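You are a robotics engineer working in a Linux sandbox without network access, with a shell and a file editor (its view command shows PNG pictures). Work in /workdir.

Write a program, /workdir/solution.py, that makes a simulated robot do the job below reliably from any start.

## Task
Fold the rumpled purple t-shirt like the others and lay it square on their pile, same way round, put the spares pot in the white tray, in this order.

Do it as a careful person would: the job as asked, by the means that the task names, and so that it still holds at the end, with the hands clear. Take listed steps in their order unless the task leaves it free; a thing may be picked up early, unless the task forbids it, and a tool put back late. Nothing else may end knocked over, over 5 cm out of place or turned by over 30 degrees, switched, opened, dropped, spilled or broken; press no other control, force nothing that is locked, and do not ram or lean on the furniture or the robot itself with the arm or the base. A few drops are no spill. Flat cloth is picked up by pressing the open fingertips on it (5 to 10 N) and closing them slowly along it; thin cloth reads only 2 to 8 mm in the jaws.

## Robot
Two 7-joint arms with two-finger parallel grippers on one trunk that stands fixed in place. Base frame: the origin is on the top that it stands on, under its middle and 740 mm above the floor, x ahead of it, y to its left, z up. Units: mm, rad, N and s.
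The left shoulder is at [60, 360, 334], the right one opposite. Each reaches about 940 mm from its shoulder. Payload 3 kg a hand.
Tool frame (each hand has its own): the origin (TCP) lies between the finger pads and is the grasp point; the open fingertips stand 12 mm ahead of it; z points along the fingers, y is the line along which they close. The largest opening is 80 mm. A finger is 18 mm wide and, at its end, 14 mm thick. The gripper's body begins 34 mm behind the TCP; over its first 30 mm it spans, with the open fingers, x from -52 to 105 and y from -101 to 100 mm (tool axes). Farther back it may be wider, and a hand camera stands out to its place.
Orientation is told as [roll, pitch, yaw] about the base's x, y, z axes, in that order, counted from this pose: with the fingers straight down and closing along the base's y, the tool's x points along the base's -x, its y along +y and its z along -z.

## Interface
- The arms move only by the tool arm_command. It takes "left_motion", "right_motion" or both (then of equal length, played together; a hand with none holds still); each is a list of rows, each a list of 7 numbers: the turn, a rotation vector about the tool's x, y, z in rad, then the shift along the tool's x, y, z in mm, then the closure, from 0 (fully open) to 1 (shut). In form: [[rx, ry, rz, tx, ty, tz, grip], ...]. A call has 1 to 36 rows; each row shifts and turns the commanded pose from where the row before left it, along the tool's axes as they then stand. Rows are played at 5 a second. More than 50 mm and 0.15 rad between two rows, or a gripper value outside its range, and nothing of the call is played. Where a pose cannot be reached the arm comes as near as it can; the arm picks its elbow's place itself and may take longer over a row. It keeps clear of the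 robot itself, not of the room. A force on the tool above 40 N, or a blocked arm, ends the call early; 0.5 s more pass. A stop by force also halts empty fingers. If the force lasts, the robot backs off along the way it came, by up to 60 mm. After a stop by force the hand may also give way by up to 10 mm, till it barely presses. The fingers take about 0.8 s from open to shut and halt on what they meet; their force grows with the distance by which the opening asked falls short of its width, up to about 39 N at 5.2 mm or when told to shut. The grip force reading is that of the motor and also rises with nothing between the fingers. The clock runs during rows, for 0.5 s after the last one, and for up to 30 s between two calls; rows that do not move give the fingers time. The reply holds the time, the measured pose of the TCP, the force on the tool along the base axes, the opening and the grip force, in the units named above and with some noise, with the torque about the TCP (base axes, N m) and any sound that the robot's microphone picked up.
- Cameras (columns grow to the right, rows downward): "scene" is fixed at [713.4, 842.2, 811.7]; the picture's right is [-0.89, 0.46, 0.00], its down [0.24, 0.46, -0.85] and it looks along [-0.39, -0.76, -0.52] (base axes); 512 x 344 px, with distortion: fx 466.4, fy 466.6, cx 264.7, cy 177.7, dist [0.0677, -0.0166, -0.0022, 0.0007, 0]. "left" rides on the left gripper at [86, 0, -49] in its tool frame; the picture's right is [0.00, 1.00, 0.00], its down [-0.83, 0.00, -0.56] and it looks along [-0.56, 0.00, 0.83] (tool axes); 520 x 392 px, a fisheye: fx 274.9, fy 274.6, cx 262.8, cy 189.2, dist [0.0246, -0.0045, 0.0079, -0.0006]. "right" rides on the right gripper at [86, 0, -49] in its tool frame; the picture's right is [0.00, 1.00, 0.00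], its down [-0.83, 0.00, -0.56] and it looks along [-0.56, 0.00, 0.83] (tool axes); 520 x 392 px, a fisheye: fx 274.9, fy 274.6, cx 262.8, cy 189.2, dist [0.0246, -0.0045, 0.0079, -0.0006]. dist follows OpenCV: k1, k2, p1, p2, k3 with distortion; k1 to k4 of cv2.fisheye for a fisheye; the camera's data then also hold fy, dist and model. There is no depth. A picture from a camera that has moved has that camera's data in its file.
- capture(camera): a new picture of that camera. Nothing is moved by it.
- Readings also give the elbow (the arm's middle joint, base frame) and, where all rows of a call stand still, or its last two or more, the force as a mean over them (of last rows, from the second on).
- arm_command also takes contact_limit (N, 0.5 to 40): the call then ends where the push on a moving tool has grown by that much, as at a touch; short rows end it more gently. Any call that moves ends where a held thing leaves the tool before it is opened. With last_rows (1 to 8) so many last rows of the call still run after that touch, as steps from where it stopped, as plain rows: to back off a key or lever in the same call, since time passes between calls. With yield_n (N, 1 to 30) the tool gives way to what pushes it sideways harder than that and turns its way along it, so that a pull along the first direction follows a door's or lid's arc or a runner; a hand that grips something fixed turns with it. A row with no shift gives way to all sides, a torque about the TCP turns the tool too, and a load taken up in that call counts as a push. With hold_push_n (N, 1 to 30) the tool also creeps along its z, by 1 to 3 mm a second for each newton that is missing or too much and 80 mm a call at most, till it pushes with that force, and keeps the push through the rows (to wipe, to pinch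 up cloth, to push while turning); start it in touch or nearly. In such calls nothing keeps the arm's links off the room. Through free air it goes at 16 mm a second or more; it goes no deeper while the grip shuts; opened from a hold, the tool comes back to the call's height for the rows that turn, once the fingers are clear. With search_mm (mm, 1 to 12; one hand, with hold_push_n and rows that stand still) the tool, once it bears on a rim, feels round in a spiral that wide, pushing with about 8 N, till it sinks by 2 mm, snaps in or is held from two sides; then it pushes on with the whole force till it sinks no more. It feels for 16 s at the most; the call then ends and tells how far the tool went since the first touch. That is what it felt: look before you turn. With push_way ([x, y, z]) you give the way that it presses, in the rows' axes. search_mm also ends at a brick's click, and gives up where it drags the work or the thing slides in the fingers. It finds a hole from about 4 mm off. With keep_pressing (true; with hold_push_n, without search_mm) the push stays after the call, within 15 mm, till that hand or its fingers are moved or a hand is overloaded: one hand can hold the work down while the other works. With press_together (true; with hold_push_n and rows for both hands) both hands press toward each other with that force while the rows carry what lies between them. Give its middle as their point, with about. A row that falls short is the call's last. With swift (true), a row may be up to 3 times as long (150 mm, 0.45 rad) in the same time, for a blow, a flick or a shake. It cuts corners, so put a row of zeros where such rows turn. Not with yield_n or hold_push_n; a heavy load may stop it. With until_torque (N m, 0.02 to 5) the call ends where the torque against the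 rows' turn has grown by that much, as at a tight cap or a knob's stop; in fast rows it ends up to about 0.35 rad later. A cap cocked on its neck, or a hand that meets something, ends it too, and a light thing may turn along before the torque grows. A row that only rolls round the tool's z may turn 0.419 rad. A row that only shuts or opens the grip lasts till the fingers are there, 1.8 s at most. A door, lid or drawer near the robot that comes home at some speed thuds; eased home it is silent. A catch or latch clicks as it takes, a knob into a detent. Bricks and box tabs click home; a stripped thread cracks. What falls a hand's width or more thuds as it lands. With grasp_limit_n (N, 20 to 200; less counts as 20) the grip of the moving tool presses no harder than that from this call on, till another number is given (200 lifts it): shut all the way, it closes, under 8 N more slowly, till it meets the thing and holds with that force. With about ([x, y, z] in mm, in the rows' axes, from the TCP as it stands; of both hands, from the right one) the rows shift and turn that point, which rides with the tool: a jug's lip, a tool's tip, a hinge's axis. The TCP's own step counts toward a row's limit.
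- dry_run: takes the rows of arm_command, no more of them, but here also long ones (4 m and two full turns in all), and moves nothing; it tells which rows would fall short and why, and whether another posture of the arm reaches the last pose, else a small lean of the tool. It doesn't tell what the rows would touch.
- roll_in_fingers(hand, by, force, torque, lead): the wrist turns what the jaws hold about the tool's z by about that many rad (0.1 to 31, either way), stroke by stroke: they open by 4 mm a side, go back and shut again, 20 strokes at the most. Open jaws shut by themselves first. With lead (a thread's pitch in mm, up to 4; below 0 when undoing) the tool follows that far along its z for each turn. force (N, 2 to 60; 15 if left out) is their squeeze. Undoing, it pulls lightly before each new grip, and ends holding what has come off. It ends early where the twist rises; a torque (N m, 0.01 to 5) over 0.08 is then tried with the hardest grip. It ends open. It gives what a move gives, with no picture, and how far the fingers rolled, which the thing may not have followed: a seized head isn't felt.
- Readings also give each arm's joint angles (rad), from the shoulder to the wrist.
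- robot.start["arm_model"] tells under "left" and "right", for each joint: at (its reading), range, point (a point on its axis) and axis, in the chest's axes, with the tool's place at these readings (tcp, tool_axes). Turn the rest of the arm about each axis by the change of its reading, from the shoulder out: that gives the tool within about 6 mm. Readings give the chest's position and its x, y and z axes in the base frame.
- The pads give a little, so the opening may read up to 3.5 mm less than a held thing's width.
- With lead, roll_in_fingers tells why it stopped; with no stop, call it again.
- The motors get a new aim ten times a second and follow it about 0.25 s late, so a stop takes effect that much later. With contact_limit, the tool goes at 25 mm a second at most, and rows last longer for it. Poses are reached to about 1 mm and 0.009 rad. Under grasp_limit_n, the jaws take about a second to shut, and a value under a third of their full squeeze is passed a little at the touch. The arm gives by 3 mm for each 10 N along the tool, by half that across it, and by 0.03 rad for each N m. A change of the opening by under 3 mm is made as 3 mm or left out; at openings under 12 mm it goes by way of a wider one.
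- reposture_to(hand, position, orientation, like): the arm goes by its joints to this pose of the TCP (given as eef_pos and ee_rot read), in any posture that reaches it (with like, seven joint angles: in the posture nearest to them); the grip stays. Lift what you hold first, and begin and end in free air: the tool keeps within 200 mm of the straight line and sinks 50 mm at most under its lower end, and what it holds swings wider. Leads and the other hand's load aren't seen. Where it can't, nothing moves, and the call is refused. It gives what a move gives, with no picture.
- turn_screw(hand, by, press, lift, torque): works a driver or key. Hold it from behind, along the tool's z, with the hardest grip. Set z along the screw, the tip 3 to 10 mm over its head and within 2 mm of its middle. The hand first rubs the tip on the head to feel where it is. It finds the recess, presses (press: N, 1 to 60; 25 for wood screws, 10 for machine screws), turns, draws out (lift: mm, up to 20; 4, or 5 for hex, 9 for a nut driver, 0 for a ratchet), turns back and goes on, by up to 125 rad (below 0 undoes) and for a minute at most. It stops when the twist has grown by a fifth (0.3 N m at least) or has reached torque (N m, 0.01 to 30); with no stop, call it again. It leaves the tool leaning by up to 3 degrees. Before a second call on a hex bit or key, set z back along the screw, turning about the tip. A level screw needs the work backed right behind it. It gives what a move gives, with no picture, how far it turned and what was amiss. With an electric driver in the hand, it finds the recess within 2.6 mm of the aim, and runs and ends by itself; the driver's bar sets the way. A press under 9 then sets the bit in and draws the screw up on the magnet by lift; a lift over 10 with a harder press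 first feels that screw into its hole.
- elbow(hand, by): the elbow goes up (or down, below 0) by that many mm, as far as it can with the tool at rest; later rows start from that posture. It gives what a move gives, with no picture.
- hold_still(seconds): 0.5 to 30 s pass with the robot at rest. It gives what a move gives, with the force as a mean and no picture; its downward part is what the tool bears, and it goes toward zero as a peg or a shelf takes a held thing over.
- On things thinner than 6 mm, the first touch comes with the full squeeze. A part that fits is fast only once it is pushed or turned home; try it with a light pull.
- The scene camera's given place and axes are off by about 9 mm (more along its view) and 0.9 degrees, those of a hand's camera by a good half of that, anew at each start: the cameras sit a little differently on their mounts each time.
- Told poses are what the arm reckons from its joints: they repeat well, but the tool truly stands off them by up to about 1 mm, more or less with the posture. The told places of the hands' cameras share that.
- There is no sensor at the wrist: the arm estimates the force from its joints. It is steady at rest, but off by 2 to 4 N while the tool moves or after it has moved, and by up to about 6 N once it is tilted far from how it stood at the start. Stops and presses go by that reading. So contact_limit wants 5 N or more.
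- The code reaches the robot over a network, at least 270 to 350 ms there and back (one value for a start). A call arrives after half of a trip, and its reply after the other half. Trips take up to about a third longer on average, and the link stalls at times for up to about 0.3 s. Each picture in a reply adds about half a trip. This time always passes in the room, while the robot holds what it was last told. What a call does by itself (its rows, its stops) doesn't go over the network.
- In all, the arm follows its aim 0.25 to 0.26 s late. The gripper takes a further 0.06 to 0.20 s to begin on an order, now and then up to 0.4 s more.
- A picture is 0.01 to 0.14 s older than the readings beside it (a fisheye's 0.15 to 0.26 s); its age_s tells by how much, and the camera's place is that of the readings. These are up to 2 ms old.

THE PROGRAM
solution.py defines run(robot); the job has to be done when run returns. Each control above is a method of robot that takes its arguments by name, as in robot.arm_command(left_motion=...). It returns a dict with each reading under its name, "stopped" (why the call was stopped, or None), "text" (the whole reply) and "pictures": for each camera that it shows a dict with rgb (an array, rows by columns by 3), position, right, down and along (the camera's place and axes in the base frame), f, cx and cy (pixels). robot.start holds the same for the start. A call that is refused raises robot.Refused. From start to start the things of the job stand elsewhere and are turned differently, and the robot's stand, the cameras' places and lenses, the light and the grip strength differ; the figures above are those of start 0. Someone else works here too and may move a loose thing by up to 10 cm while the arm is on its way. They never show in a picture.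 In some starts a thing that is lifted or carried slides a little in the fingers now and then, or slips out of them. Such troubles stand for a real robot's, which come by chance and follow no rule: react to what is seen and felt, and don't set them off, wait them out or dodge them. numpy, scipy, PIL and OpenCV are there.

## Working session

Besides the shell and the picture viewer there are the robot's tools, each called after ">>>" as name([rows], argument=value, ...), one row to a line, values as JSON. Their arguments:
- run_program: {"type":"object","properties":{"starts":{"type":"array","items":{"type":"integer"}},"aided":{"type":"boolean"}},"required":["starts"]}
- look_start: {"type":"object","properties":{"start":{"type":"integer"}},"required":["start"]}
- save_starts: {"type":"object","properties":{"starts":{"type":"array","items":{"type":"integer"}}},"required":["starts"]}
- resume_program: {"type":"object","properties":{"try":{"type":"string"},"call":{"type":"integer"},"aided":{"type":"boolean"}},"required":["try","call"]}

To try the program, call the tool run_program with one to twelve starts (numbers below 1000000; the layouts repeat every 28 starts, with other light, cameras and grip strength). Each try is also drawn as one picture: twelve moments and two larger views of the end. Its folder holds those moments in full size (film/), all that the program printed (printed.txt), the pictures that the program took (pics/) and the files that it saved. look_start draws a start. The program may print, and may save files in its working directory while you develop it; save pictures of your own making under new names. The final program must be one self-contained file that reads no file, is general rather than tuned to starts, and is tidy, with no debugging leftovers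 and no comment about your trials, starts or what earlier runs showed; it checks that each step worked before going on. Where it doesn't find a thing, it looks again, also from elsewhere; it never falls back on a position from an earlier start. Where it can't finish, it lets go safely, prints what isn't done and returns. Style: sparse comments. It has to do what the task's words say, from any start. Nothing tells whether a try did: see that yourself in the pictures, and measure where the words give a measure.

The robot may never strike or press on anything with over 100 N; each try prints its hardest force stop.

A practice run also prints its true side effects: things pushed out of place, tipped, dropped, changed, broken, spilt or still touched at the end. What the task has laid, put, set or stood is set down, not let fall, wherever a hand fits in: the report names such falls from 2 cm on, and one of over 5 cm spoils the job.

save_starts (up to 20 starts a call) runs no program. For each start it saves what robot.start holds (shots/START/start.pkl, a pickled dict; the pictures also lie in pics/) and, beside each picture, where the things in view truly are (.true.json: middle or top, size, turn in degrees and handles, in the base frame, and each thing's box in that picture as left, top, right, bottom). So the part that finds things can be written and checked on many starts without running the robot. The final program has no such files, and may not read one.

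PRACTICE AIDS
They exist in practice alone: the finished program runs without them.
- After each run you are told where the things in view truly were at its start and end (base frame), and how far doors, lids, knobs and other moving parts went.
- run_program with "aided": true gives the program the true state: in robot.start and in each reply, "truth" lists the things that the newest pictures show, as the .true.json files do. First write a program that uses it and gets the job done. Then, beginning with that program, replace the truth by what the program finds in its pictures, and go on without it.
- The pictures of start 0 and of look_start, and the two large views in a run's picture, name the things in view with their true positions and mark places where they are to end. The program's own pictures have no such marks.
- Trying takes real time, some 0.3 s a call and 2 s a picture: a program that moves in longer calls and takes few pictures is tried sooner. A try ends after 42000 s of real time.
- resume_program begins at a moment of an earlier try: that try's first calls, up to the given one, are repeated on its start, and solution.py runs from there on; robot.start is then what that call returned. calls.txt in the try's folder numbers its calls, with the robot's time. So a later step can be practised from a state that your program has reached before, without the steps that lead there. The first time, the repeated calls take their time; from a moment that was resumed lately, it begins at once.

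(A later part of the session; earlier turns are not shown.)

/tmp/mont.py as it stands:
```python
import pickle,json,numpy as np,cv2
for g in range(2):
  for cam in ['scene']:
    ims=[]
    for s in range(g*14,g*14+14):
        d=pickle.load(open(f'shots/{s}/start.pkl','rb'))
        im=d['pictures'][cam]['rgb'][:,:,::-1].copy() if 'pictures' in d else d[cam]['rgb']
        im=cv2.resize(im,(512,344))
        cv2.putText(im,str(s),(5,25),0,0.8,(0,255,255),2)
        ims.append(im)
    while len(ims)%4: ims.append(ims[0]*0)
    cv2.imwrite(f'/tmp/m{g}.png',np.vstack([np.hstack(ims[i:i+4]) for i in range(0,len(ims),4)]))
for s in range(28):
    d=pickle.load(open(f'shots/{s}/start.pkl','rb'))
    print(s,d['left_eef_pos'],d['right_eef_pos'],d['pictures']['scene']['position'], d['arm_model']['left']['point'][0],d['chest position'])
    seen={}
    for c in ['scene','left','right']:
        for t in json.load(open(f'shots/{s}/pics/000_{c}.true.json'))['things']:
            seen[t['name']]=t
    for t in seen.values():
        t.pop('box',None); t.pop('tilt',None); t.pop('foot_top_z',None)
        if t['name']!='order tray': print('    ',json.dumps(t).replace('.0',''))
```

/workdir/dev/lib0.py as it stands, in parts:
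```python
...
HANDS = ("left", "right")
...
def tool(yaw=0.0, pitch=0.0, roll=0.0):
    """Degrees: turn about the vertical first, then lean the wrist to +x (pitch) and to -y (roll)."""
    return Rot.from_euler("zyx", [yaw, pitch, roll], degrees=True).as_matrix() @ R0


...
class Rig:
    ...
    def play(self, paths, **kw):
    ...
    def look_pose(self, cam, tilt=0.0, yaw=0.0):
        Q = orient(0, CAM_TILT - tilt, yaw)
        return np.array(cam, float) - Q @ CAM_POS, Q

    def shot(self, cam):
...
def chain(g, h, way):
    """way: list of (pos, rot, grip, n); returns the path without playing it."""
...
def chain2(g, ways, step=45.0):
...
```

View /tmp/a.png

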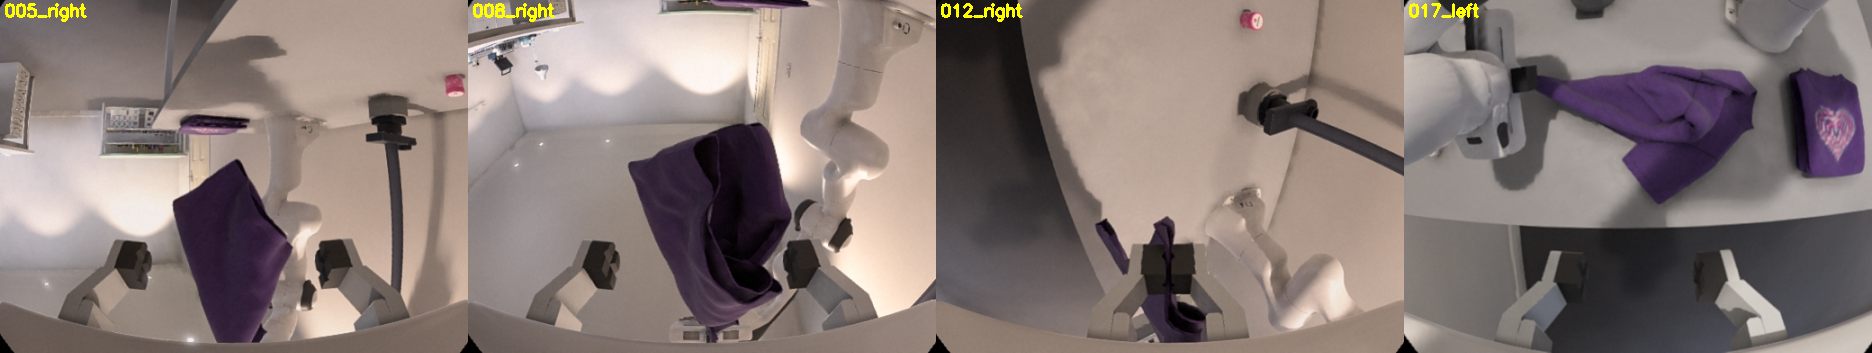

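```bash
cd /workdir; ls; ls dev runs; cat dev/lib0.py dev/cam.py dev/e7.py
```

```text
dev
pics
runs
shots
solution.py
start0
dev:
cam.py
e1.py
e2.py
e3.py
e4.py
e5.py
e6.py
e7.py
fake.py
fk.py
hangview.py
kin.py
last.sh
lib0.py
mont.py
vz.py

runs:
002_start1
004_start0
005_start0
006_start10
006_start14
006_start2
006_start21
006_start23
006_start24
006_start27
006_start4
007_start0
007_start10
007_start2
007_start4
008_start0
009_start0
010_start3
011_start3
import time
import numpy as np
import cv2
from scipy.spatial.transform import Rotation as Rot

R0 = np.diag([-1.0, 1.0, -1.0])
CAM_POS = np.array([86.0, 0.0, -49.0])
CAM_TILT = np.arctan2(0.56, 0.83)
HANDS = ("left", "right")


def orient(roll=0.0, pitch=0.0, yaw=0.0):
    return Rot.from_euler("xyz", [roll, pitch, yaw]).as_matrix() @ R0


def tool(yaw=0.0, pitch=0.0, roll=0.0):
    """Degrees: turn about the vertical first, then lean the wrist to +x (pitch) and to -y (roll)."""
    return Rot.from_euler("zyx", [yaw, pitch, roll], degrees=True).as_matrix() @ R0


def euler(R):
    return Rot.from_matrix(R @ R0).as_euler("xyz")


class Rig:
    def __init__(self, robot):
        self.robot = robot
        self.last = robot.start
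        self.grip = {h: 0.0 if self.last[h + "_width"] > 40 else 1.0 for h in HANDS}
        self.cmd = {h: self.pose(h) for h in HANDS}

    def pose(self, h):
        return np.array(self.last[h + "_eef_pos"], float), orient(*self.last[h + "_ee_rot"])

    def rows(self, h, path):
        p, R = self.cmd[h]
        out = []
        for i, (q, Q, g) in enumerate(path):
            if np.linalg.norm(q - p) < 0.3 and i < len(path) - 1:
                q = q + Q[:, 0] * (0.3 if i % 2 else -0.3)
            out.append([*map(float, Rot.from_matrix(R.T @ Q).as_rotvec()), *map(float, R.T @ (q - p)), float(g)])
            p, R = q, Q
        return out

    def line(self, h, q=None, Q=None, g=None, n=None, step=45.0, turn=0.13):
        p, R = self.cmd[h]
        q = p if q is None else np.array(q, float)
        Q = R if Q is None else Q
        g = self.grip[h] if g is None else g
        w = Rot.from_matrix(R.T @ Q).as_rotvec()
        need = max(1, int(np.ceil(max(np.linalg.norm(q - p) / step, np.linalg.norm(w) / turn))))
        n = max(n or 0, need)
        return [(p + (q - p) * i / n, R @ Rot.from_rotvec(w * i / n).as_matrix(), self.grip[h] + (g - self.grip[h]) * i / n) for i in range(1, n + 1)]

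    def play(self, paths, **kw):
        n = max(len(p) for p in paths.values())
        paths = {h: p + [p[-1]] * (n - len(p)) for h, p in paths.items()}
        for i in range(0, n, 36):
            part = {h: p[i:i + 36] for h, p in paths.items()}
            t = time.time()
            self.last = r = self.robot.arm_command(**{h + "_motion": self.rows(h, p) for h, p in part.items()}, **kw)
            for h, p in part.items():
                self.cmd[h] = p[-1][:2]
                self.grip[h] = p[-1][2]
                off = np.linalg.norm(self.pose(h)[0] - p[-1][0])
                log(f"  {h} n={len(p)} t={r['clock']} real={time.time()-t:.1f} pos={r[h+'_eef_pos']} rot={r[h+'_ee_rot']} F={r[h+'_force']} w={r[h+'_width']} q={np.round(r[h+'_joint angles'],1).tolist()} el={np.round(r[h+'_elbow']).tolist()} off={off:.1f} stop={r['stopped']}")
                if r["stopped"] or off > 5:
                    log("   TEXT", [l for l in r["text"].split("\n") if "joints allow" not in l and not l.startswith(("left_", "right_", "chest", "clock"))])
                    self.cmd[h] = self.pose(h)
                    if (r["stopped"] and "contact_limit" not in kw) or "out of reach" in r["text"]:
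                        raise RuntimeError(str(r["stopped"]) + r["text"][-400:])
            if r["stopped"]:
                break
        return r

    def move(self, h, q=None, Q=None, g=None, n=None, step=45.0, **kw):
        return self.play({h: self.line(h, q, Q, g, n, step)}, **kw)

    def move2(self, goals, n=None, step=45.0, **kw):
        n = max(len(self.line(h, *a, n=n, step=step)) for h, a in goals.items())
        return self.play({h: self.line(h, *a, n=n, step=step) for h, a in goals.items()}, **kw)

    def look_pose(self, cam, tilt=0.0, yaw=0.0):
        Q = orient(0, CAM_TILT - tilt, yaw)
        return np.array(cam, float) - Q @ CAM_POS, Q

    def shot(self, cam):
        t = time.time()
        r = self.robot.capture(camera=cam)
        log(f"  capture {cam} real={time.time()-t:.1f}")
        for x in r.get("truth", []):
            if x["name"] == "purple t-shirt":
                self.truth = x
                log("      ", x["own_corners"], "neck", x["neck"], "open", x["lies_open"], "top", x["top_z"])
        return r["pictures"][cam]


def log(*a):
    with open("log.txt", "a") as f:
        print(*a, file=f)


d2r = np.radians


def chain(g, h, way):
    """way: list of (pos, rot, grip, n); returns the path without playing it."""
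    keep = g.cmd[h], g.grip[h]
    out = []
    for w in way:
        out += g.line(h, *w)
        g.cmd[h], g.grip[h] = out[-1][:2], out[-1][2]
    g.cmd[h], g.grip[h] = keep
    return out


def chain2(g, ways, step=45.0):
    keep = dict(g.cmd), dict(g.grip)
    out = {h: [] for h in HANDS}
    for w in ways:
        a = {h: (tuple(w.get(h, ())) + (None,) * 3)[:3] for h in HANDS}
        n = max(len(g.line(h, *a[h], n=w.get("n"), step=step)) for h in HANDS)
        for h in HANDS:
            out[h] += g.line(h, *a[h], n=n, step=step)
            g.cmd[h], g.grip[h] = out[h][-1][:2], out[h][-1][2]
    g.cmd, g.grip = keep
    return out


def project(pic, P):
    P = np.asarray(P, float)
    d = P - np.asarray(pic["position"])
    x, y, z = d @ np.asarray(pic["right"]), d @ np.asarray(pic["down"]), d @ np.asarray(pic["along"])
    k = np.asarray(pic["dist"], float)
    if pic["model"] == "fisheye":
        r = np.hypot(x, y) + 1e-9
        t = np.arctan2(r, z)
        s = t * (1 + k[0] * t**2 + k[1] * t**4 + k[2] * t**6 + k[3] * t**8) / r
        a, b = x * s, y * s
    else:
        x, y = x / np.maximum(z, 1e-6), y / np.maximum(z, 1e-6)
        r2 = np.minimum(x * x + y * y, 2.0)
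        s = 1 + k[0] * r2 + k[1] * r2**2 + k[4] * r2**3
        a = x * s + 2 * k[2] * x * y + k[3] * (r2 + 2 * x * x)
        b = y * s + k[2] * (r2 + 2 * y * y) + 2 * k[3] * x * y
    return np.stack([a * pic["f"] + pic["cx"], b * pic["fy"] + pic["cy"]], -1)


def rays(pic, uv):
    uv = np.asarray(uv, float)
    a, b = (uv[..., 0] - pic["cx"]) / pic["f"], (uv[..., 1] - pic["cy"]) / pic["fy"]
    k = np.asarray(pic["dist"], float)
    if pic["model"] == "fisheye":
        r = np.hypot(a, b) + 1e-9
        t = r.copy()
        for _ in range(8):
            t = r / (1 + k[0] * t**2 + k[1] * t**4 + k[2] * t**6 + k[3] * t**8)
        v = np.stack([a / r * np.sin(t), b / r * np.sin(t), np.cos(t)], -1)
    else:
        x, y = a, b
        for _ in range(8):
            r2 = x * x + y * y
            s = 1 + k[0] * r2 + k[1] * r2**2 + k[4] * r2**3
            x, y = (a - 2 * k[2] * x * y - k[3] * (r2 + 2 * x * x)) / s, (b - k[2] * (r2 + 2 * y * y) - 2 * k[3] * x * y) / s
        v = np.stack([x, y, np.ones_like(x)], -1)
        v /= np.linalg.norm(v, axis=-1, keepdims=True)
    return v @ np.array([pic["right"], pic["down"], pic["along"]], float)


def on_plane(pic, uv, z):
    d = rays(pic, uv)
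    o = np.asarray(pic["position"], float)
    return o + d * ((z - o[2]) / d[..., 2])[..., None]

def side(az, lean):
    return Rot.from_euler("z", az, degrees=True).as_matrix() @ tool(90, 0, lean)


def run(robot):
    g = Rig(robot)
    t = [x for x in robot.start["truth"] if x["name"] == "purple t-shirt"][0]
    c, s = np.array(t["centre"][:2]), np.array(t["own_corners"][3][:2])
    a = np.arctan2(*(s - c)[::-1]) - np.arctan2(-123, 4)
    p = s + np.array([[np.cos(a), -np.sin(a)], [np.sin(a), np.cos(a)]]) @ [10, 7]
    B = c[1] < -60
    yc = -130 if B else 165
    if g.cmd["right"][0][0] < 250:
        g.move("right", [400, -680, 350], tool(0, 10))
    g.play(chain2(g, [{"right": ([540, -420, 320], tool(20, 15))}, {"right": ([560, -330, 280], tool(90, 20, 30)), "left": ([*p, 120], tool(-90 + np.degrees(a)), 0.4)}]))
    g.play({"left": chain(g, "left", [([*p, 24],), ([*p, 12], None, None, 2), (None, None, 1.0, 4)])})
    g.play(chain2(g, [{"left": ([*p, 150],)}, {"left": ([390, 40, 660], tool(-90, 0, -30)), "right": ([520, -230, 210], side(25, 56))}]))
    g.shot("right")
    p = np.array(g.truth["own_corners"][1]) + [0, 0, 16]
    g.move("right", p + [0, -90, 0], tool(90, 0, 90))
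    g.shot("right")
    p = np.array(g.truth["own_corners"][1]) + [0, 0, 16]
    g.play({"right": chain(g, "right", [(p, None, None, 3), (None, None, 1.0, 2)])})
    D = np.linalg.norm(g.cmd["left"][0] - g.cmd["right"][0]) - 8
    log("D", D)
    ways = []
    m0 = (g.cmd["left"][0] + g.cmd["right"][0]) / 2
    yr = -140 if B else -100
    A = d2r(75)
    m1 = np.array([430, yr + D / 2 * np.sin(A), 330 + D / 2 * np.cos(A)])
    for s in np.linspace(0, 1, 5)[1:]:
        m = m0 + (m1 - m0) * s
        e = np.array([0, np.sin(A * s), np.cos(A * s)]) * D / 2
        ways.append({"left": (m + e, tool(-90, 30 * s, -30 * (1 - s))), "right": (m - e, tool(90, 30 * s, 90 * (1 - s)))})
    g.play(chain2(g, ways))
    g.shot("right")
    sh = lambda h, d: g.cmd[h][0] + d
    g.play(chain2(g, [{h: (sh(h, [0, 0, -60]),) for h in HANDS}, {h: (sh(h, [-150, 0, -190]),) for h in HANDS},
                      {"right": ([220, yr, 80], tool(90, 25)), "left": ([230, yr + 220, 130], tool(-90, 30))}], step=40))
    g.play({"left": chain(g, "left", [(None, None, 0.4, 2), (sh("left", [60, 0, 100]),), g.look_pose([370, yr + 190, 420]) + (0.4,)])})
    g.shot("left")
    q = np.array(g.truth["own_corners"][2])[:2]
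    u = np.array(g.truth["centre"])[:2] - q
    q = q + 12 * u / np.linalg.norm(u)
    g.play({"left": chain(g, "left", [([*q, 100], tool(-90)), ([*q, 24],), ([*q, 12], None, None, 2), (None, None, 1.0, 4)])})
    yl, yr = yc + 140, yc - 195
    def both(x, z, dx=0, dz=77, t=30):
        return {"left": ([x + dx, yl, z + dz], tool(-90, t)), "right": ([x, yr, z], tool(90, t))}
    g.play(chain2(g, [{"left": ([*q, 120],)}, both(450, 470)]))
    g.shot("left"); g.shot("scene")
    xf = 245
    g.play(chain2(g, [both(560, 440), both(560, 150)]))
    g.shot("scene")
    g.play(chain2(g, [both(xf - 5, 150), both(xf - 10, 85, -5)], step=35))
    g.shot("scene")
    g.play(chain2(g, [both(xf + 15, 65, 35, 65, 25), both(xf + 45, 45, 60, 40, 20), both(xf + 58, 25, 77, 0, 15)], step=20))
    g.shot("scene")
    g.play(chain2(g, [{"left": (None, None, 0.55), "right": (None, None, 0.55), "n": 4}, {h: (g.cmd[h][0] + [10, 0, 90],) for h in HANDS},
                      {"left": g.look_pose([380, yc, 420]), "right": ([450, yc - 450, 300],)}]))
    g.shot("left")
    g.move("left", *g.look_pose([620, yc, 250], tilt=-0.7))
    g.shot("left")
```

```bash
cd /workdir; cat dev/vz.py dev/last.sh dev/mont.py dev/fk.py dev/fake.py dev/kin.py; cat shots/0/pics/*scene*.true.json | head -80
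```

```text
import json,cv2,numpy as np,sys,os
exec(open('/workdir/dev/cam.py').read())
def load(f):
    f=f[:-4] if f.endswith('.png') else f
    p=json.load(open(f+'.json')); p['rgb']=cv2.imread(f+'.png')[:,:,::-1].copy(); return p
def ortho(pic,z=5,x0=0,x1=560,y0=-300,y1=600,s=1.0,grid=True):
    X,Y=np.meshgrid(np.arange(x0,x1,1/s),np.arange(y0,y1,1/s),indexing='ij')
    uv=project(pic,np.stack([X,Y,X*0+z],-1)).astype(np.float32)
    im=cv2.remap(pic['rgb'][:,:,::-1].copy(),uv[...,0],uv[...,1],cv2.INTER_CUBIC)
    if grid:
        ov=im.copy()
        for x in range(int(np.ceil(x0/50))*50,x1,50):
            cv2.line(ov,(0,int((x-x0)*s)),(im.shape[1],int((x-x0)*s)),(0,255,0),1)
        for y in range(int(np.ceil(y0/50))*50,y1,50):
            cv2.line(ov,(int((y-y0)*s),0),(int((y-y0)*s),im.shape[0]),(0,255,0),1)
        im=cv2.addWeighted(im,0.8,ov,0.2,0)
        for x in range(int(np.ceil(x0/100))*100,x1,100): cv2.putText(im,str(x),(0,int((x-x0)*s)+4),0,0.4,(0,0,200),1)
        for y in range(int(np.ceil(y0/100))*100,y1,100): cv2.putText(im,str(y),(int((y-y0)*s)-12,im.shape[0]-4),0,0.4,(0,0,200),1)
    return im
def tile(ims,cols):
    H=max(i.shape[0] for i in ims);W=max(i.shape[1] for i in ims)
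    ims=[cv2.copyMakeBorder(i,0,H-i.shape[0],0,W-i.shape[1],0) for i in ims]
    while len(ims)%cols: ims.append(ims[0]*0)
    return np.vstack([np.hstack(ims[i:i+cols]) for i in range(0,len(ims),cols)])
if __name__=='__main__':
    out,cols,z,x0,x1,y0,y1,s=sys.argv[1:9]
    ims=[]
    for f in sys.argv[9:]:
        im=ortho(load(f),float(z),int(x0),int(x1),int(y0),int(y1),float(s))
        cv2.putText(im,os.path.basename(f)[:-4],(30,16),0,0.55,(0,255,255),2); ims.append(im)
    cv2.imwrite(out,tile(ims,int(cols)))
#!/bin/bash
# last.sh [cols scale] : log and pictures of the newest run
d=/workdir/runs/$(ls /workdir/runs | tail -1); echo $d
sed -e 's/ stop=None//' -e 's/rot=\[[^]]*\] //' $d/log.txt | grep -v "capture" | cut -c1-${W:-230}
/workdir/dev/mont.py /tmp/a.png ${1:-3} ${2:-1.0} $(ls $d/pics/*.png | grep -v /000_)
#!/usr/bin/env python3
import sys,glob,cv2,numpy as np,os
# usage: mont.py out cols scale files...
out,cols,sc=sys.argv[1],int(sys.argv[2]),float(sys.argv[3])
ims=[]
for f in sys.argv[4:]:
    im=cv2.imread(f)
    im=cv2.resize(im,None,fx=sc,fy=sc,interpolation=cv2.INTER_CUBIC if sc>1 else cv2.INTER_AREA)
    cv2.putText(im,os.path.basename(f)[:-4],(4,16),0,0.55,(0,255,255),2)
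    ims.append(im)
H=max(i.shape[0] for i in ims);W=max(i.shape[1] for i in ims)
ims=[cv2.copyMakeBorder(i,0,H-i.shape[0],0,W-i.shape[1],0) for i in ims]
while len(ims)%cols: ims.append(ims[0]*0)
cv2.imwrite(out,np.vstack([np.hstack(ims[i:i+cols]) for i in range(0,len(ims),cols)]))
import sys,os,runpy,warnings; warnings.simplefilter('ignore')
from fake import *
os.chdir('/tmp')
for n in map(int,sys.argv[2:]):
    f=Fake(n); f.script=eval(sys.argv[1]); print('start',n); runpy.run_path('/workdir/solution.py')['run'](f)
"""Kinematic stand-in for the robot: replays a program's motions and prints clearances."""
import pickle,json,sys,numpy as np
import kin
from kin import fk,ik,Rot,euler,orient
def spheres(h,q):
    p,R,pts,ax=fk(h,q); S,U,E,W,J=pts[1],pts[2],pts[3],pts[5],pts[6]
    a5=ax[4]*np.sign(ax[4]@(W-E)); F=W-384*a5
    o={'U':(U,62),'Um':((S+U)/2,62),'E':(E,68),'F':(F,60),'Fm':((F+W)/2,55),'W':(W,62),'W2':(W-90*a5,65),'J':(J,52),'J2':(J-R[:,2]*50,48),'fl':(p-R[:,2]*130,46)}
    for k,y in enumerate((-75,-35,0,35,75)): o['h%d'%k]=(p+R@[0,y,-60],27)
    o['box']=(p+R@[-36,0,-55],18); o['cam']=(p+R@[88,0,-50],18)
    return o
class Fake:
    class Refused(Exception): pass
    def __init__(s,n,typeB=None):
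        s.start=pickle.load(open(f'/workdir/shots/{n}/start.pkl','rb'))
        s.start['truth']=json.load(open(f'/workdir/shots/{n}/pics/000_scene.true.json'))['things']
        s.B=s.start['truth'][0]['centre'][1]<-60
        s.q={h:np.array(s.start[h+'_joint angles']) for h in ('left','right')}
        s.cmd={h:(np.array(s.start[h+'_eef_pos']),orient(*s.start[h+'_ee_rot'])) for h in s.q}
        s.g={h:0 for h in s.q}; s.t=0; s.n=0
    def margins(s):
        m={}; sp={h:spheres(h,s.q[h]) for h in s.q}; py=185 if s.B else 485
        def put(k,v):
            m[k]=min(m.get(k,1e9),v)
        for h,o in sp.items():
            by=360 if h=='left' else -360
            for k,(c,r) in o.items():
                put(h[0]+':back',c[0]-r+200); put(h[0]+':side',c[1]-r+(845 if s.B else 545))
                put(h[0]+':table:'+k,np.hypot(max(0,c[0]-468),max(0,c[2]))-r)
                put(h[0]+':pile:'+k,np.linalg.norm(np.maximum(0,[abs(c[0]-273)-118,abs(c[1]-py)-98,c[2]-42]))-r)
                put(h[0]+':post:'+k,np.hypot(c[0],c[1])-r-(62 if c[2]<160 else 25))
                if k not in('U','Um','E','F','Fm','W2'): put(h[0]+':own:'+k,np.linalg.norm([c[0]-60,c[1]-by,max(0,c[2]-400)])-r-75)
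                if h=='left':
                    for k2,(c2,r2) in sp['right'].items(): put('arms:'+k+'-'+k2,np.linalg.norm(c-c2)-r-r2)
            rg=np.array(kin.M[h]['range'])
            for j in range(7): put(h[0]+':j%d'%(j+1),min(s.q[h][j]-rg[j,0],rg[j,1]-s.q[h][j])*200)
        return m
    def reply(s):
        r={'clock':round(s.t,1),'stopped':None,'text':'','pictures':{}}
        for h in s.q:
            p,R,pts,_=fk(h,s.q[h]); r.update({h+'_eef_pos':p.round(1).tolist(),h+'_ee_rot':euler(R).tolist(),h+'_force':[0,0,0],h+'_width':max(3,80*(1-s.g[h])),h+'_joint angles':s.q[h].tolist(),h+'_elbow':pts[3].tolist()})
        return r
    def arm_command(s,left_motion=None,right_motion=None,**kw):
        mo={h:m for h,m in(('left',left_motion),('right',right_motion)) if m}; n=len(list(mo.values())[0]); worst={}; s.n+=1
        for i in range(n):
            for h,m in mo.items():
                p,R=s.cmd[h]; r=np.array(m[i]); s.cmd[h]=p+R@r[3:6],R@Rot.from_rotvec(r[:3]).as_matrix(); s.g[h]=r[6]
                lim=3 if kw.get('swift') else 1
                assert np.linalg.norm(r[3:6])<=50*lim and np.linalg.norm(r[:3])<=.15*lim,(h,i,r)
                s.q[h],e,er=ik(h,*s.cmd[h],s.q[h],15); worst[h[0]+':reach']=min(worst.get(h[0]+':reach',99),99 if e<3 and er<.02 else -max(e,er*100))
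            for k,v in s.margins().items(): worst[k]=min(worst.get(k,1e9),v)
        s.t+=n*.2+.8
        grp={}
        for k,v in worst.items():
            kk=':'.join(k.split(':')[:(1 if k.startswith('arms') else 2)])
            if v<(12 if 'table' in k or 'pile' in k else 35) and v<grp.get(kk,(0,1e9))[1]: grp[kk]=(k,v)
        print(s.n,'t=%.0f'%s.t,' '.join('%s %s'%(h[0],s.cmd[h][0].round().astype(int).tolist()) for h in mo),' '.join('%s=%.0f'%x for x in grp.values()))
        return s.reply()
    def hold_still(s,seconds): s.t+=seconds; return s.reply()
    def capture(s,camera):
        s.n+=1; s.t+=.4; t=dict(s.start['truth'][0]); t.update(s.script.pop(0) if s.script else {})
        return {'pictures':{camera:s.start['pictures'][camera]},'truth':[t]}
    script=[]
import pickle,numpy as np
from scipy.spatial.transform import Rotation as Rot
from scipy.optimize import least_squares
exec(open('/workdir/dev/lib0.py').read())
S=pickle.load(open('/workdir/shots/0/start.pkl','rb'))
M=S['arm_model']; CH=np.array(S['chest position'])
def rot(a,t):
    K=np.array([[0,-a[2],a[1]],[a[2],0,-a[0]],[-a[1],a[0],0]]); return np.eye(3)+np.sin(t)*K+(1-np.cos(t))*K@K
def fk(h,q):
    m=M[h]; R=np.eye(3); t=CH.copy(); pts=[];ax=[]
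    for i in range(7):
        a=np.array(m['axis'][i]);a=a/np.linalg.norm(a);p=np.array(m['point'][i])
        pts.append(R@p+t);ax.append(R@a)
        Ri=rot(a,q[i]-m['at'][i]); t=t+R@(p-Ri@p); R=R@Ri
    return R@np.array(m['tcp'])+t, R@np.array(m['tool_axes']).T, np.array(pts),np.array(ax)
def ik(h,p,Q,q0=None,it=80):
    q=np.array(M[h]['at'] if q0 is None else q0,float); rg=np.array(M[h]['range'])
    for _ in range(it):
        a,R,pts,ax=fk(h,q)
        e=np.r_[(p-a)/300,Rot.from_matrix(Q@R.T).as_rotvec()]
        if np.abs(e).max()<1e-3: break
        J=np.vstack([np.cross(ax,a-pts).T/300,ax.T])
        w=np.ones(7)
        for k in range(3):
            Jw=J*w; dq=w*(Jw.T@np.linalg.solve(Jw@Jw.T+1e-3*np.eye(6),e))
            dq*=min(1,0.2/np.abs(dq).max())
            bad=((q+dq<rg[:,0]+.02)|(q+dq>rg[:,1]-.02))&(w>0)
            if not bad.any(): break
            w[bad]=0
        q=np.clip(q+dq,rg[:,0]+.02,rg[:,1]-.02)
    a,R,pts,ax=fk(h,q)
    return q,np.linalg.norm(a-p),np.linalg.norm(Rot.from_matrix(Q@R.T).as_rotvec())
def walk(h,poses,q=None,verbose=True):
    q=np.array(M[h]['at']) if q is None else q
    for p,Q in poses:
        a,R,_,_=fk(h,q); w=Rot.from_matrix(R.T@Q).as_rotvec(); p=np.array(p,float); worst=0
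        for s in np.linspace(0,1,16)[1:]:
            q,e,er=ik(h,a+(p-a)*s,R@Rot.from_rotvec(w*s).as_matrix(),q,20); worst=max(worst,e,er*100)
        pts=fk(h,q)[2]
        if verbose: print(h,p.round(),Q[:,2].round(1),'err %.0f worst %.0f'%(e,worst),q.round(2),'upper',pts[2].round(),'wrist',pts[5].round())
    return q
{"time_s": 0.0, "things": [{"name": "purple t-shirt", "centre": [244.0, 104.0, 22.0], "corners": [[354.0, 85.0, 15.0], [271.0, 195.0, 17.0], [133.0, 109.0, 11.0], [259.0, -24.0, 5.0]], "top_z": 65.0, "own_corners": [[299.0, 110.0, 3.0], [238.0, 100.0, 2.0], [232.0, 173.0, 1.0], [248.0, -19.0, 2.0]], "lies_open": 0.22, "neck": [189.0, 86.0, 2.0], "box": [248, 227, 332, 290]}, {"name": "spares pot", "centre": [40.0, -150.0, 17.0], "size": [37.0, 37.0, 33.0], "yaw": 95.0, "tilt": 0, "foot_top_z": [0.0, 33.0], "box": [302, 182, 315, 197]}, {"name": "order tray", "top": [315.0, -341.0, 4.0], "size": [124.0, 94.0], "yaw": -136.0}, {"name": "white tray", "centre": [315.0, -341.0, 11.0], "size": [130.0, 100.0, 22.0], "yaw": -136.0, "tilt": 0, "foot_top_z": [0.0, 22.0], "box": [179, 168, 223, 198]}]}
```

```bash
cd /workdir; dev/mont.py /tmp/a.png 3 1.0 start0/pics/000_scene.png start0/pics/000_left.png start0/pics/000_right.png runs/011_start3/pics/*.png; ls runs/011_start3 runs/011_start3/pics; cat runs/011_start3/calls.txt | cut -c1-200; cat runs/011_start3/log.txt | cut -c1-260
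```

```text
runs/011_start3:
calls.txt
film
film.png
log.txt
pics
printed.txt
solution.py

runs/011_start3/pics:
000_left.json
000_left.png
000_right.json
000_right.png
000_scene.json
000_scene.png
005_right.json
005_right.png
008_right.json
008_right.png
012_right.json
012_right.png
017_left.json
017_left.png
1 4.8 s arm_command
2 13.5 s arm_command
3 17.8 s arm_command
4 18.2 s capture
5 20.4 s arm_command
6 20.8 s capture
7 23.9 s arm_command
8 28.0 s arm_command
9 28.3 s capture
10 33.0 s arm_command
11 38.8 s arm_command
12 39.1 s capture
13 44.2 s arm_command
  left n=18 t=4.8 real=2.4 pos=[280.3, -103.4, 119.6] rot=[0.0, 0.0, -1.681] F=[0.2, -1.3, 0.2] w=47.1 q=[0.7, 0.3, 0.4, 2.3, -0.2, 0.5, -0.4] el=[166.0, 232.0, 615.0] off=0.9 stop=None
  right n=18 t=4.8 real=2.4 pos=[560.2, -330.2, 280.1] rot=[0.351, -0.525, 1.571] F=[2.8, -3.4, 0.5] w=80.2 q=[0.0, 0.2, -0.1, 2.0, 0.5, 1.5, -2.0] el=[192.0, -369.0, 633.0] off=0.3 stop=None
  left n=9 t=13.5 real=41.6 pos=[281.3, -104.6, 14.3] rot=[0.002, 0.0, -1.681] F=[0.3, 0.5, 8.7] w=4.2 q=[0.8, 0.6, 0.3, 2.3, -0.5, 0.3, -0.2] el=[211.0, 176.0, 558.0] off=2.4 stop=None
  left n=17 t=17.8 real=28.9 pos=[390.1, 40.3, 660.1] rot=[0.002, -0.518, -1.576] F=[0.2, -0.4, -0.8] w=4.2 q=[0.5, -0.4, 0.1, 1.8, 0.5, 1.5, -1.0] el=[14.0, 377.0, 657.0] off=0.3 stop=None
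  right n=17 t=17.8 real=28.9 pos=[519.5, -229.8, 210.3] rot=[-0.007, -0.974, 2.011] F=[3.8, -1.7, -0.9] w=80.2 q=[-0.0, 0.2, -0.0, 2.2, 0.9, 1.4, -2.5] el=[214.0, -363.0, 622.0] off=0.6 stop=None
  capture right real=3.0
       [[389.0, 50.0, 302.0], [404.0, 13.0, 152.0], [341.0, 92.0, 188.0], [389.0, 29.0, 650.0]] neck [362.0, 18.0, 408.0] open 0.16 top 667.0
  right n=6 t=20.4 real=9.1 pos=[403.4, -77.1, 168.6] rot=[-2.098, -1.571, -2.62] F=[1.8, -0.7, -0.4] w=80.2 q=[0.0, 0.3, 0.2, 2.6, 1.8, 1.5, -2.9] el=[230.0, -338.0, 612.0] off=0.9 stop=None
  capture right real=2.4
       [[387.0, 54.0, 302.0], [402.0, 16.0, 152.0], [336.0, 94.0, 188.0], [389.0, 29.0, 650.0]] neck [361.0, 20.0, 408.0] open 0.15 top 667.0
  right n=5 t=23.9 real=16.1 pos=[402.4, 16.9, 168.9] rot=[-3.103, -1.571, -1.611] F=[3.1, -0.4, -0.4] w=2.7 q=[0.2, 0.4, 0.3, 2.5, 2.0, 1.4, -2.9] el=[240.0, -304.0, 601.0] off=1.3 stop=None
D 484.7311640235474
  left n=16 t=28.0 real=35.2 pos=[430.6, 368.6, 455.2] rot=[-0.526, 0.002, -1.569] F=[-1.0, -2.4, -0.9] w=4.2 q=[0.3, -0.2, -0.3, 2.0, -0.0, 1.9, -1.5] el=[66.0, 383.0, 660.0] off=0.8 stop=None
  right n=16 t=28.0 real=35.2 pos=[430.5, -100.0, 330.2] rot=[0.522, 0.0, 1.564] F=[1.0, 0.9, -1.7] w=2.7 q=[0.2, -0.0, 0.3, 2.0, 0.2, 1.6, -1.1] el=[132.0, -321.0, 650.0] off=0.5 stop=None
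  capture right real=3.3
       [[383.0, 139.0, 227.0], [429.0, -118.0, 314.0], [424.0, 125.0, 71.0], [423.0, 363.0, 444.0]] neck [379.0, 326.0, 221.0] open 0.19 top 457.0
  left n=15 t=33.0 real=38.1 pos=[231.4, 119.5, 129.6] rot=[-0.524, 0.005, -1.571] F=[0.4, 0.3, 0.3] w=4.2 q=[0.7, -0.1, 0.0, 2.8, 0.5, 0.9, -1.2] el=[92.0, 326.0, 657.0] off=1.5 stop=None
  right n=15 t=33.0 real=38.1 pos=[220.1, -99.5, 80.8] rot=[0.44, 0.002, 1.569] F=[1.7, -0.8, -1.4] w=2.7 q=[0.4, 0.0, 0.5, 2.8, 0.5, 0.6, -1.2] el=[125.0, -289.0, 646.0] off=0.9 stop=None
  left n=18 t=38.8 real=42.4 pos=[415.1, 89.8, 330.9] rot=[0.0, 0.593, -0.005] F=[0.7, -0.2, 0.1] w=48.3 q=[0.5, 0.0, 0.0, 2.0, 0.3, 1.6, 0.5] el=[136.0, 316.0, 649.0] off=1.3 stop=None
  capture left real=3.6
       [[221.0, 88.0, 1.0], [218.0, -121.0, 67.0], [423.0, 131.0, 7.0], [215.0, 76.0, 33.0]] neck [239.0, 309.0, 2.0] open 0.36 top 95.0
  left n=21 t=44.2 real=41.2 pos=[412.4, 129.5, 14.4] rot=[-0.007, -0.007, -1.576] F=[-0.1, -0.9, 3.0] w=35.3 q=[0.5, 0.4, 0.0, 2.6, -0.0, 0.1, -1.0] el=[232.0, 255.0, 591.0] off=2.9 stop=stopped in row 18 (left hand): the force on the tool passed its limit at
   TEXT ['stops so far: 1, the hardest at 50 N', 'stopped in row 18 (left hand): the force on the tool passed its limit at 50 N (the readings are from after the stop); the commanded pose is now the measured one']
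```

View /tmp/a.png

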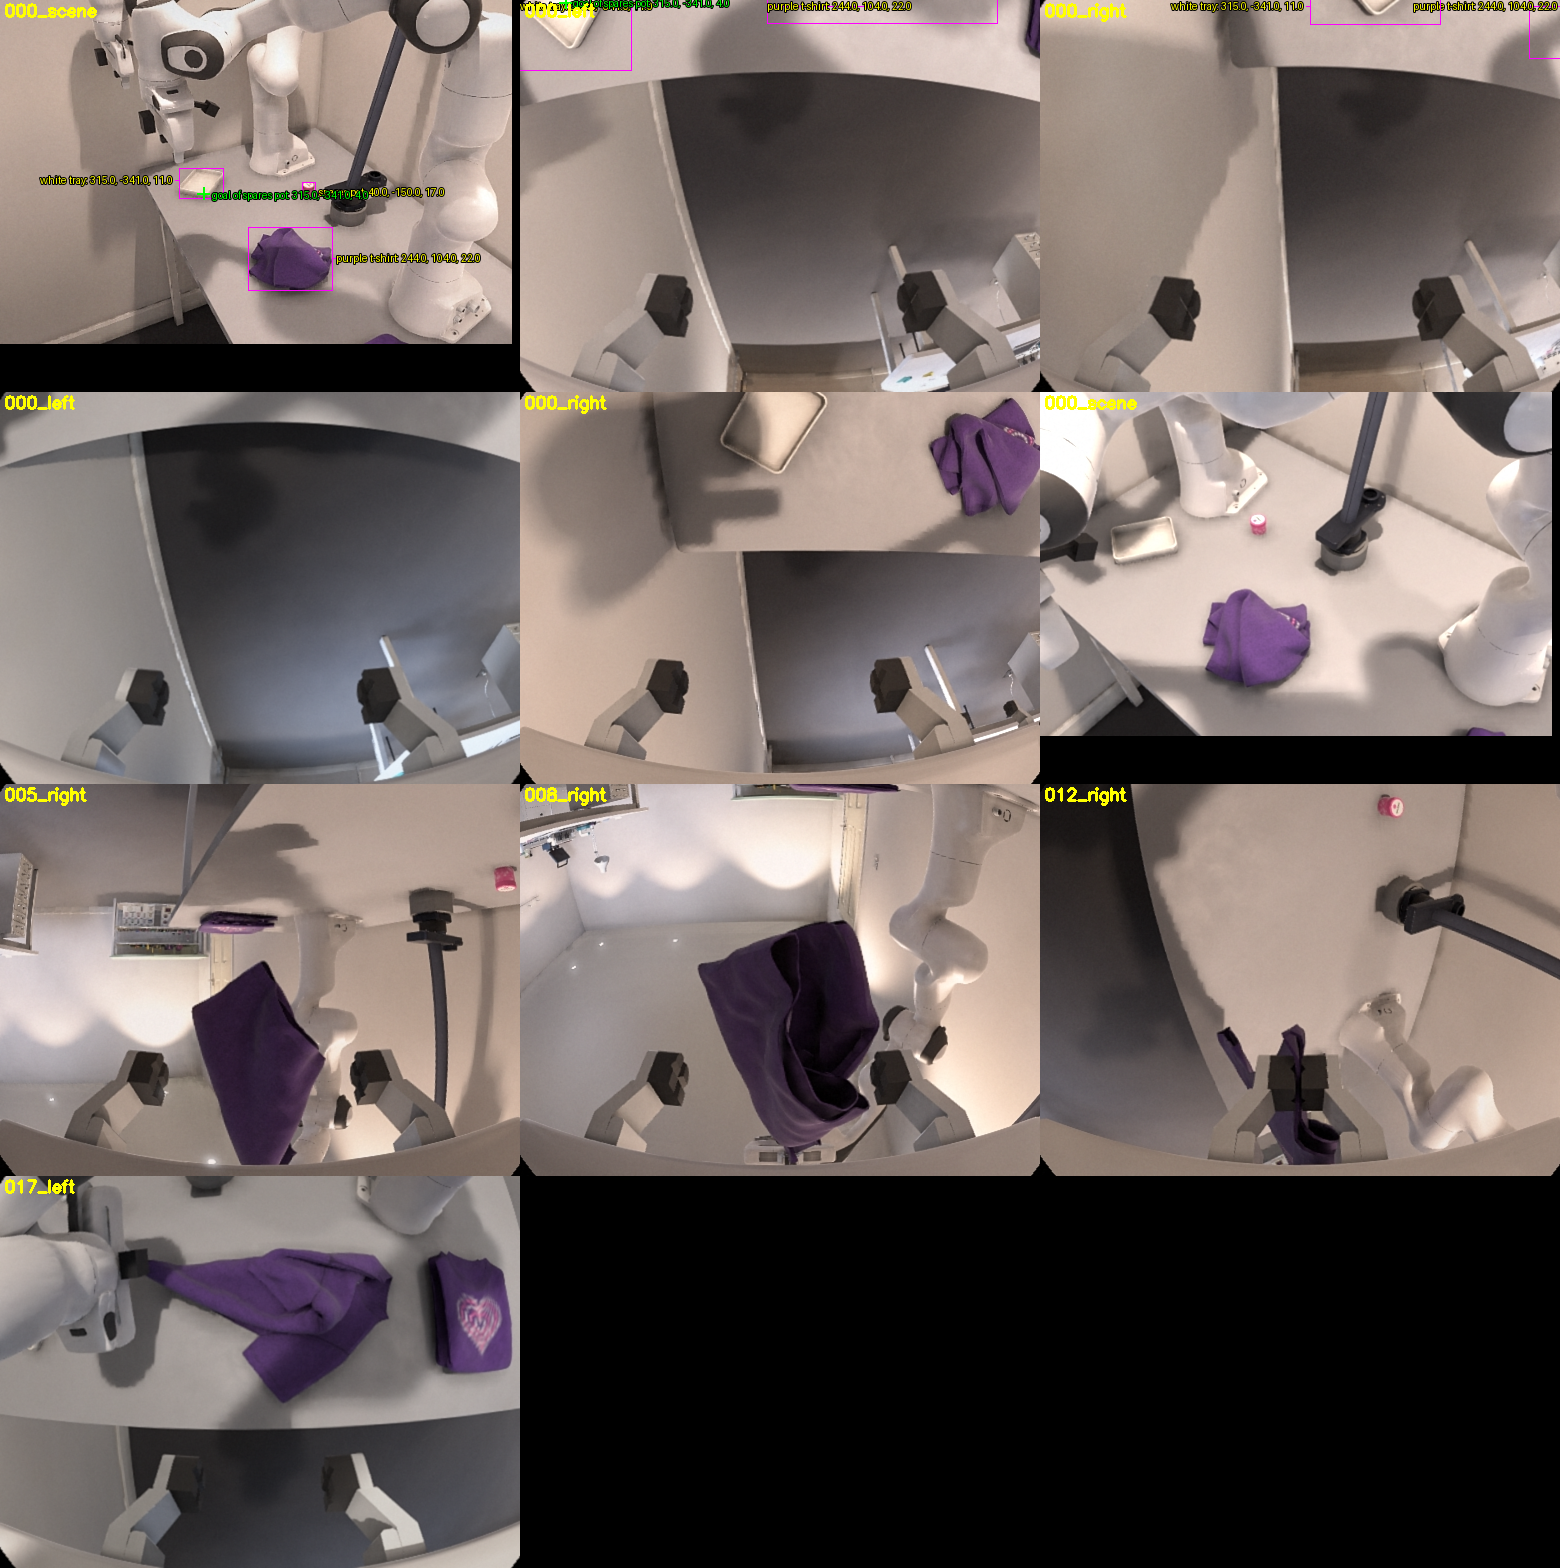

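```bash
cd /workdir/dev; cat > e8.py <<'EOF'

def run(robot):
    g = Rig(robot)
    g.grip["left"] = 0.4
    yc = 165
    q = np.array([412.0, 129.0])
    g.play({"left": chain(g, "left", [([*q, 100], tool(-90)), ([*q, 40],), ([*q, 22], None, None, 2), ([*q, 16], None, None, 2), ([*q, 12.3], None, None, 2)])})
    g.play({"left": chain(g, "left", [(None, None, 0.7, 1), (None, None, 1.0, 1)])})
    yl, yr = yc + 140, yc - 195
    def both(x, z, dx=0, dz=77, t=30):
        return {"left": ([x + dx, yl, z + dz], tool(-90, t)), "right": ([x, yr, z], tool(90, t))}
    g.play(chain2(g, [{"left": ([*q, 120],)}, both(450, 470)]))
    g.shot("left"); g.shot("scene")
    xf = 250
    g.play(chain2(g, [both(560, 440), both(560, 150)]))
    g.shot("scene")
    g.play(chain2(g, [both(xf - 5, 150), both(xf - 10, 85, -5)], step=35))
    g.shot("scene")
    g.play(chain2(g, [both(xf + 15, 65, 35, 65, 25), both(xf + 45, 45, 60, 40, 20), both(xf + 58, 25, 77, 0, 15)], step=20))
    g.shot("scene")
    g.play(chain2(g, [{"left": (None, None, 0.55), "right": (None, None, 0.55), "n": 2}, {h: (g.cmd[h][0] + [10, 0, 90],) for h in HANDS},
                      {"left": g.look_pose([380, yc, 420]), "right": ([450, yc - 450, 300],)}]))
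    g.shot("left"); g.shot("scene")
EOF
cat lib0.py cam.py e8.py > ../solution.py
```

```text
(no output)
```

>>> resume_program(try="011_start3", call=11, aided=true)

```text
start 3: the program ran to its end; ended at 69 s after 14 calls; force stops 0; side effects: none; picture: runs/012_start3/film.png
truly, at the start (base frame, mm): purple t-shirt middle [279.0, 13.0, 22.0], its own corners (two of the hem, then the upper outer ends) [[334.0, 13.0, 3.0], [273.0, 9.0, 2.0], [275.0, 83.0, 1.0], [270.0, -110.0, 2.0]], the middle of its top edge [222.0, 0.0, 2.0], 22% lying open; spares pot middle [64.0, -194.0, 17.0], turned -101.0 degrees; order tray top [256.0, -355.0, 4.0], turned 148.0 degrees; white tray middle [256.0, -355.0, 11.0], turned 148.0 degrees
truly, at the end (base frame, mm): purple t-shirt middle [337.0, 158.0, 3.0], its own corners (two of the hem, then the upper outer ends) [[364.0, -89.0, 8.0], [319.0, -46.0, 11.0], [398.0, 301.0, 11.0], [481.0, 204.0, -83.0]], the middle of its top edge [341.0, 344.0, 2.0], 59% lying open; spares pot middle [64.0, -194.0, 17.0], turned -101.0 degrees; order tray top [256.0, -355.0, 4.0], turned 148.0 degrees; white tray middle [256.0, -355.0, 11.0], turned 148.0 degrees
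```

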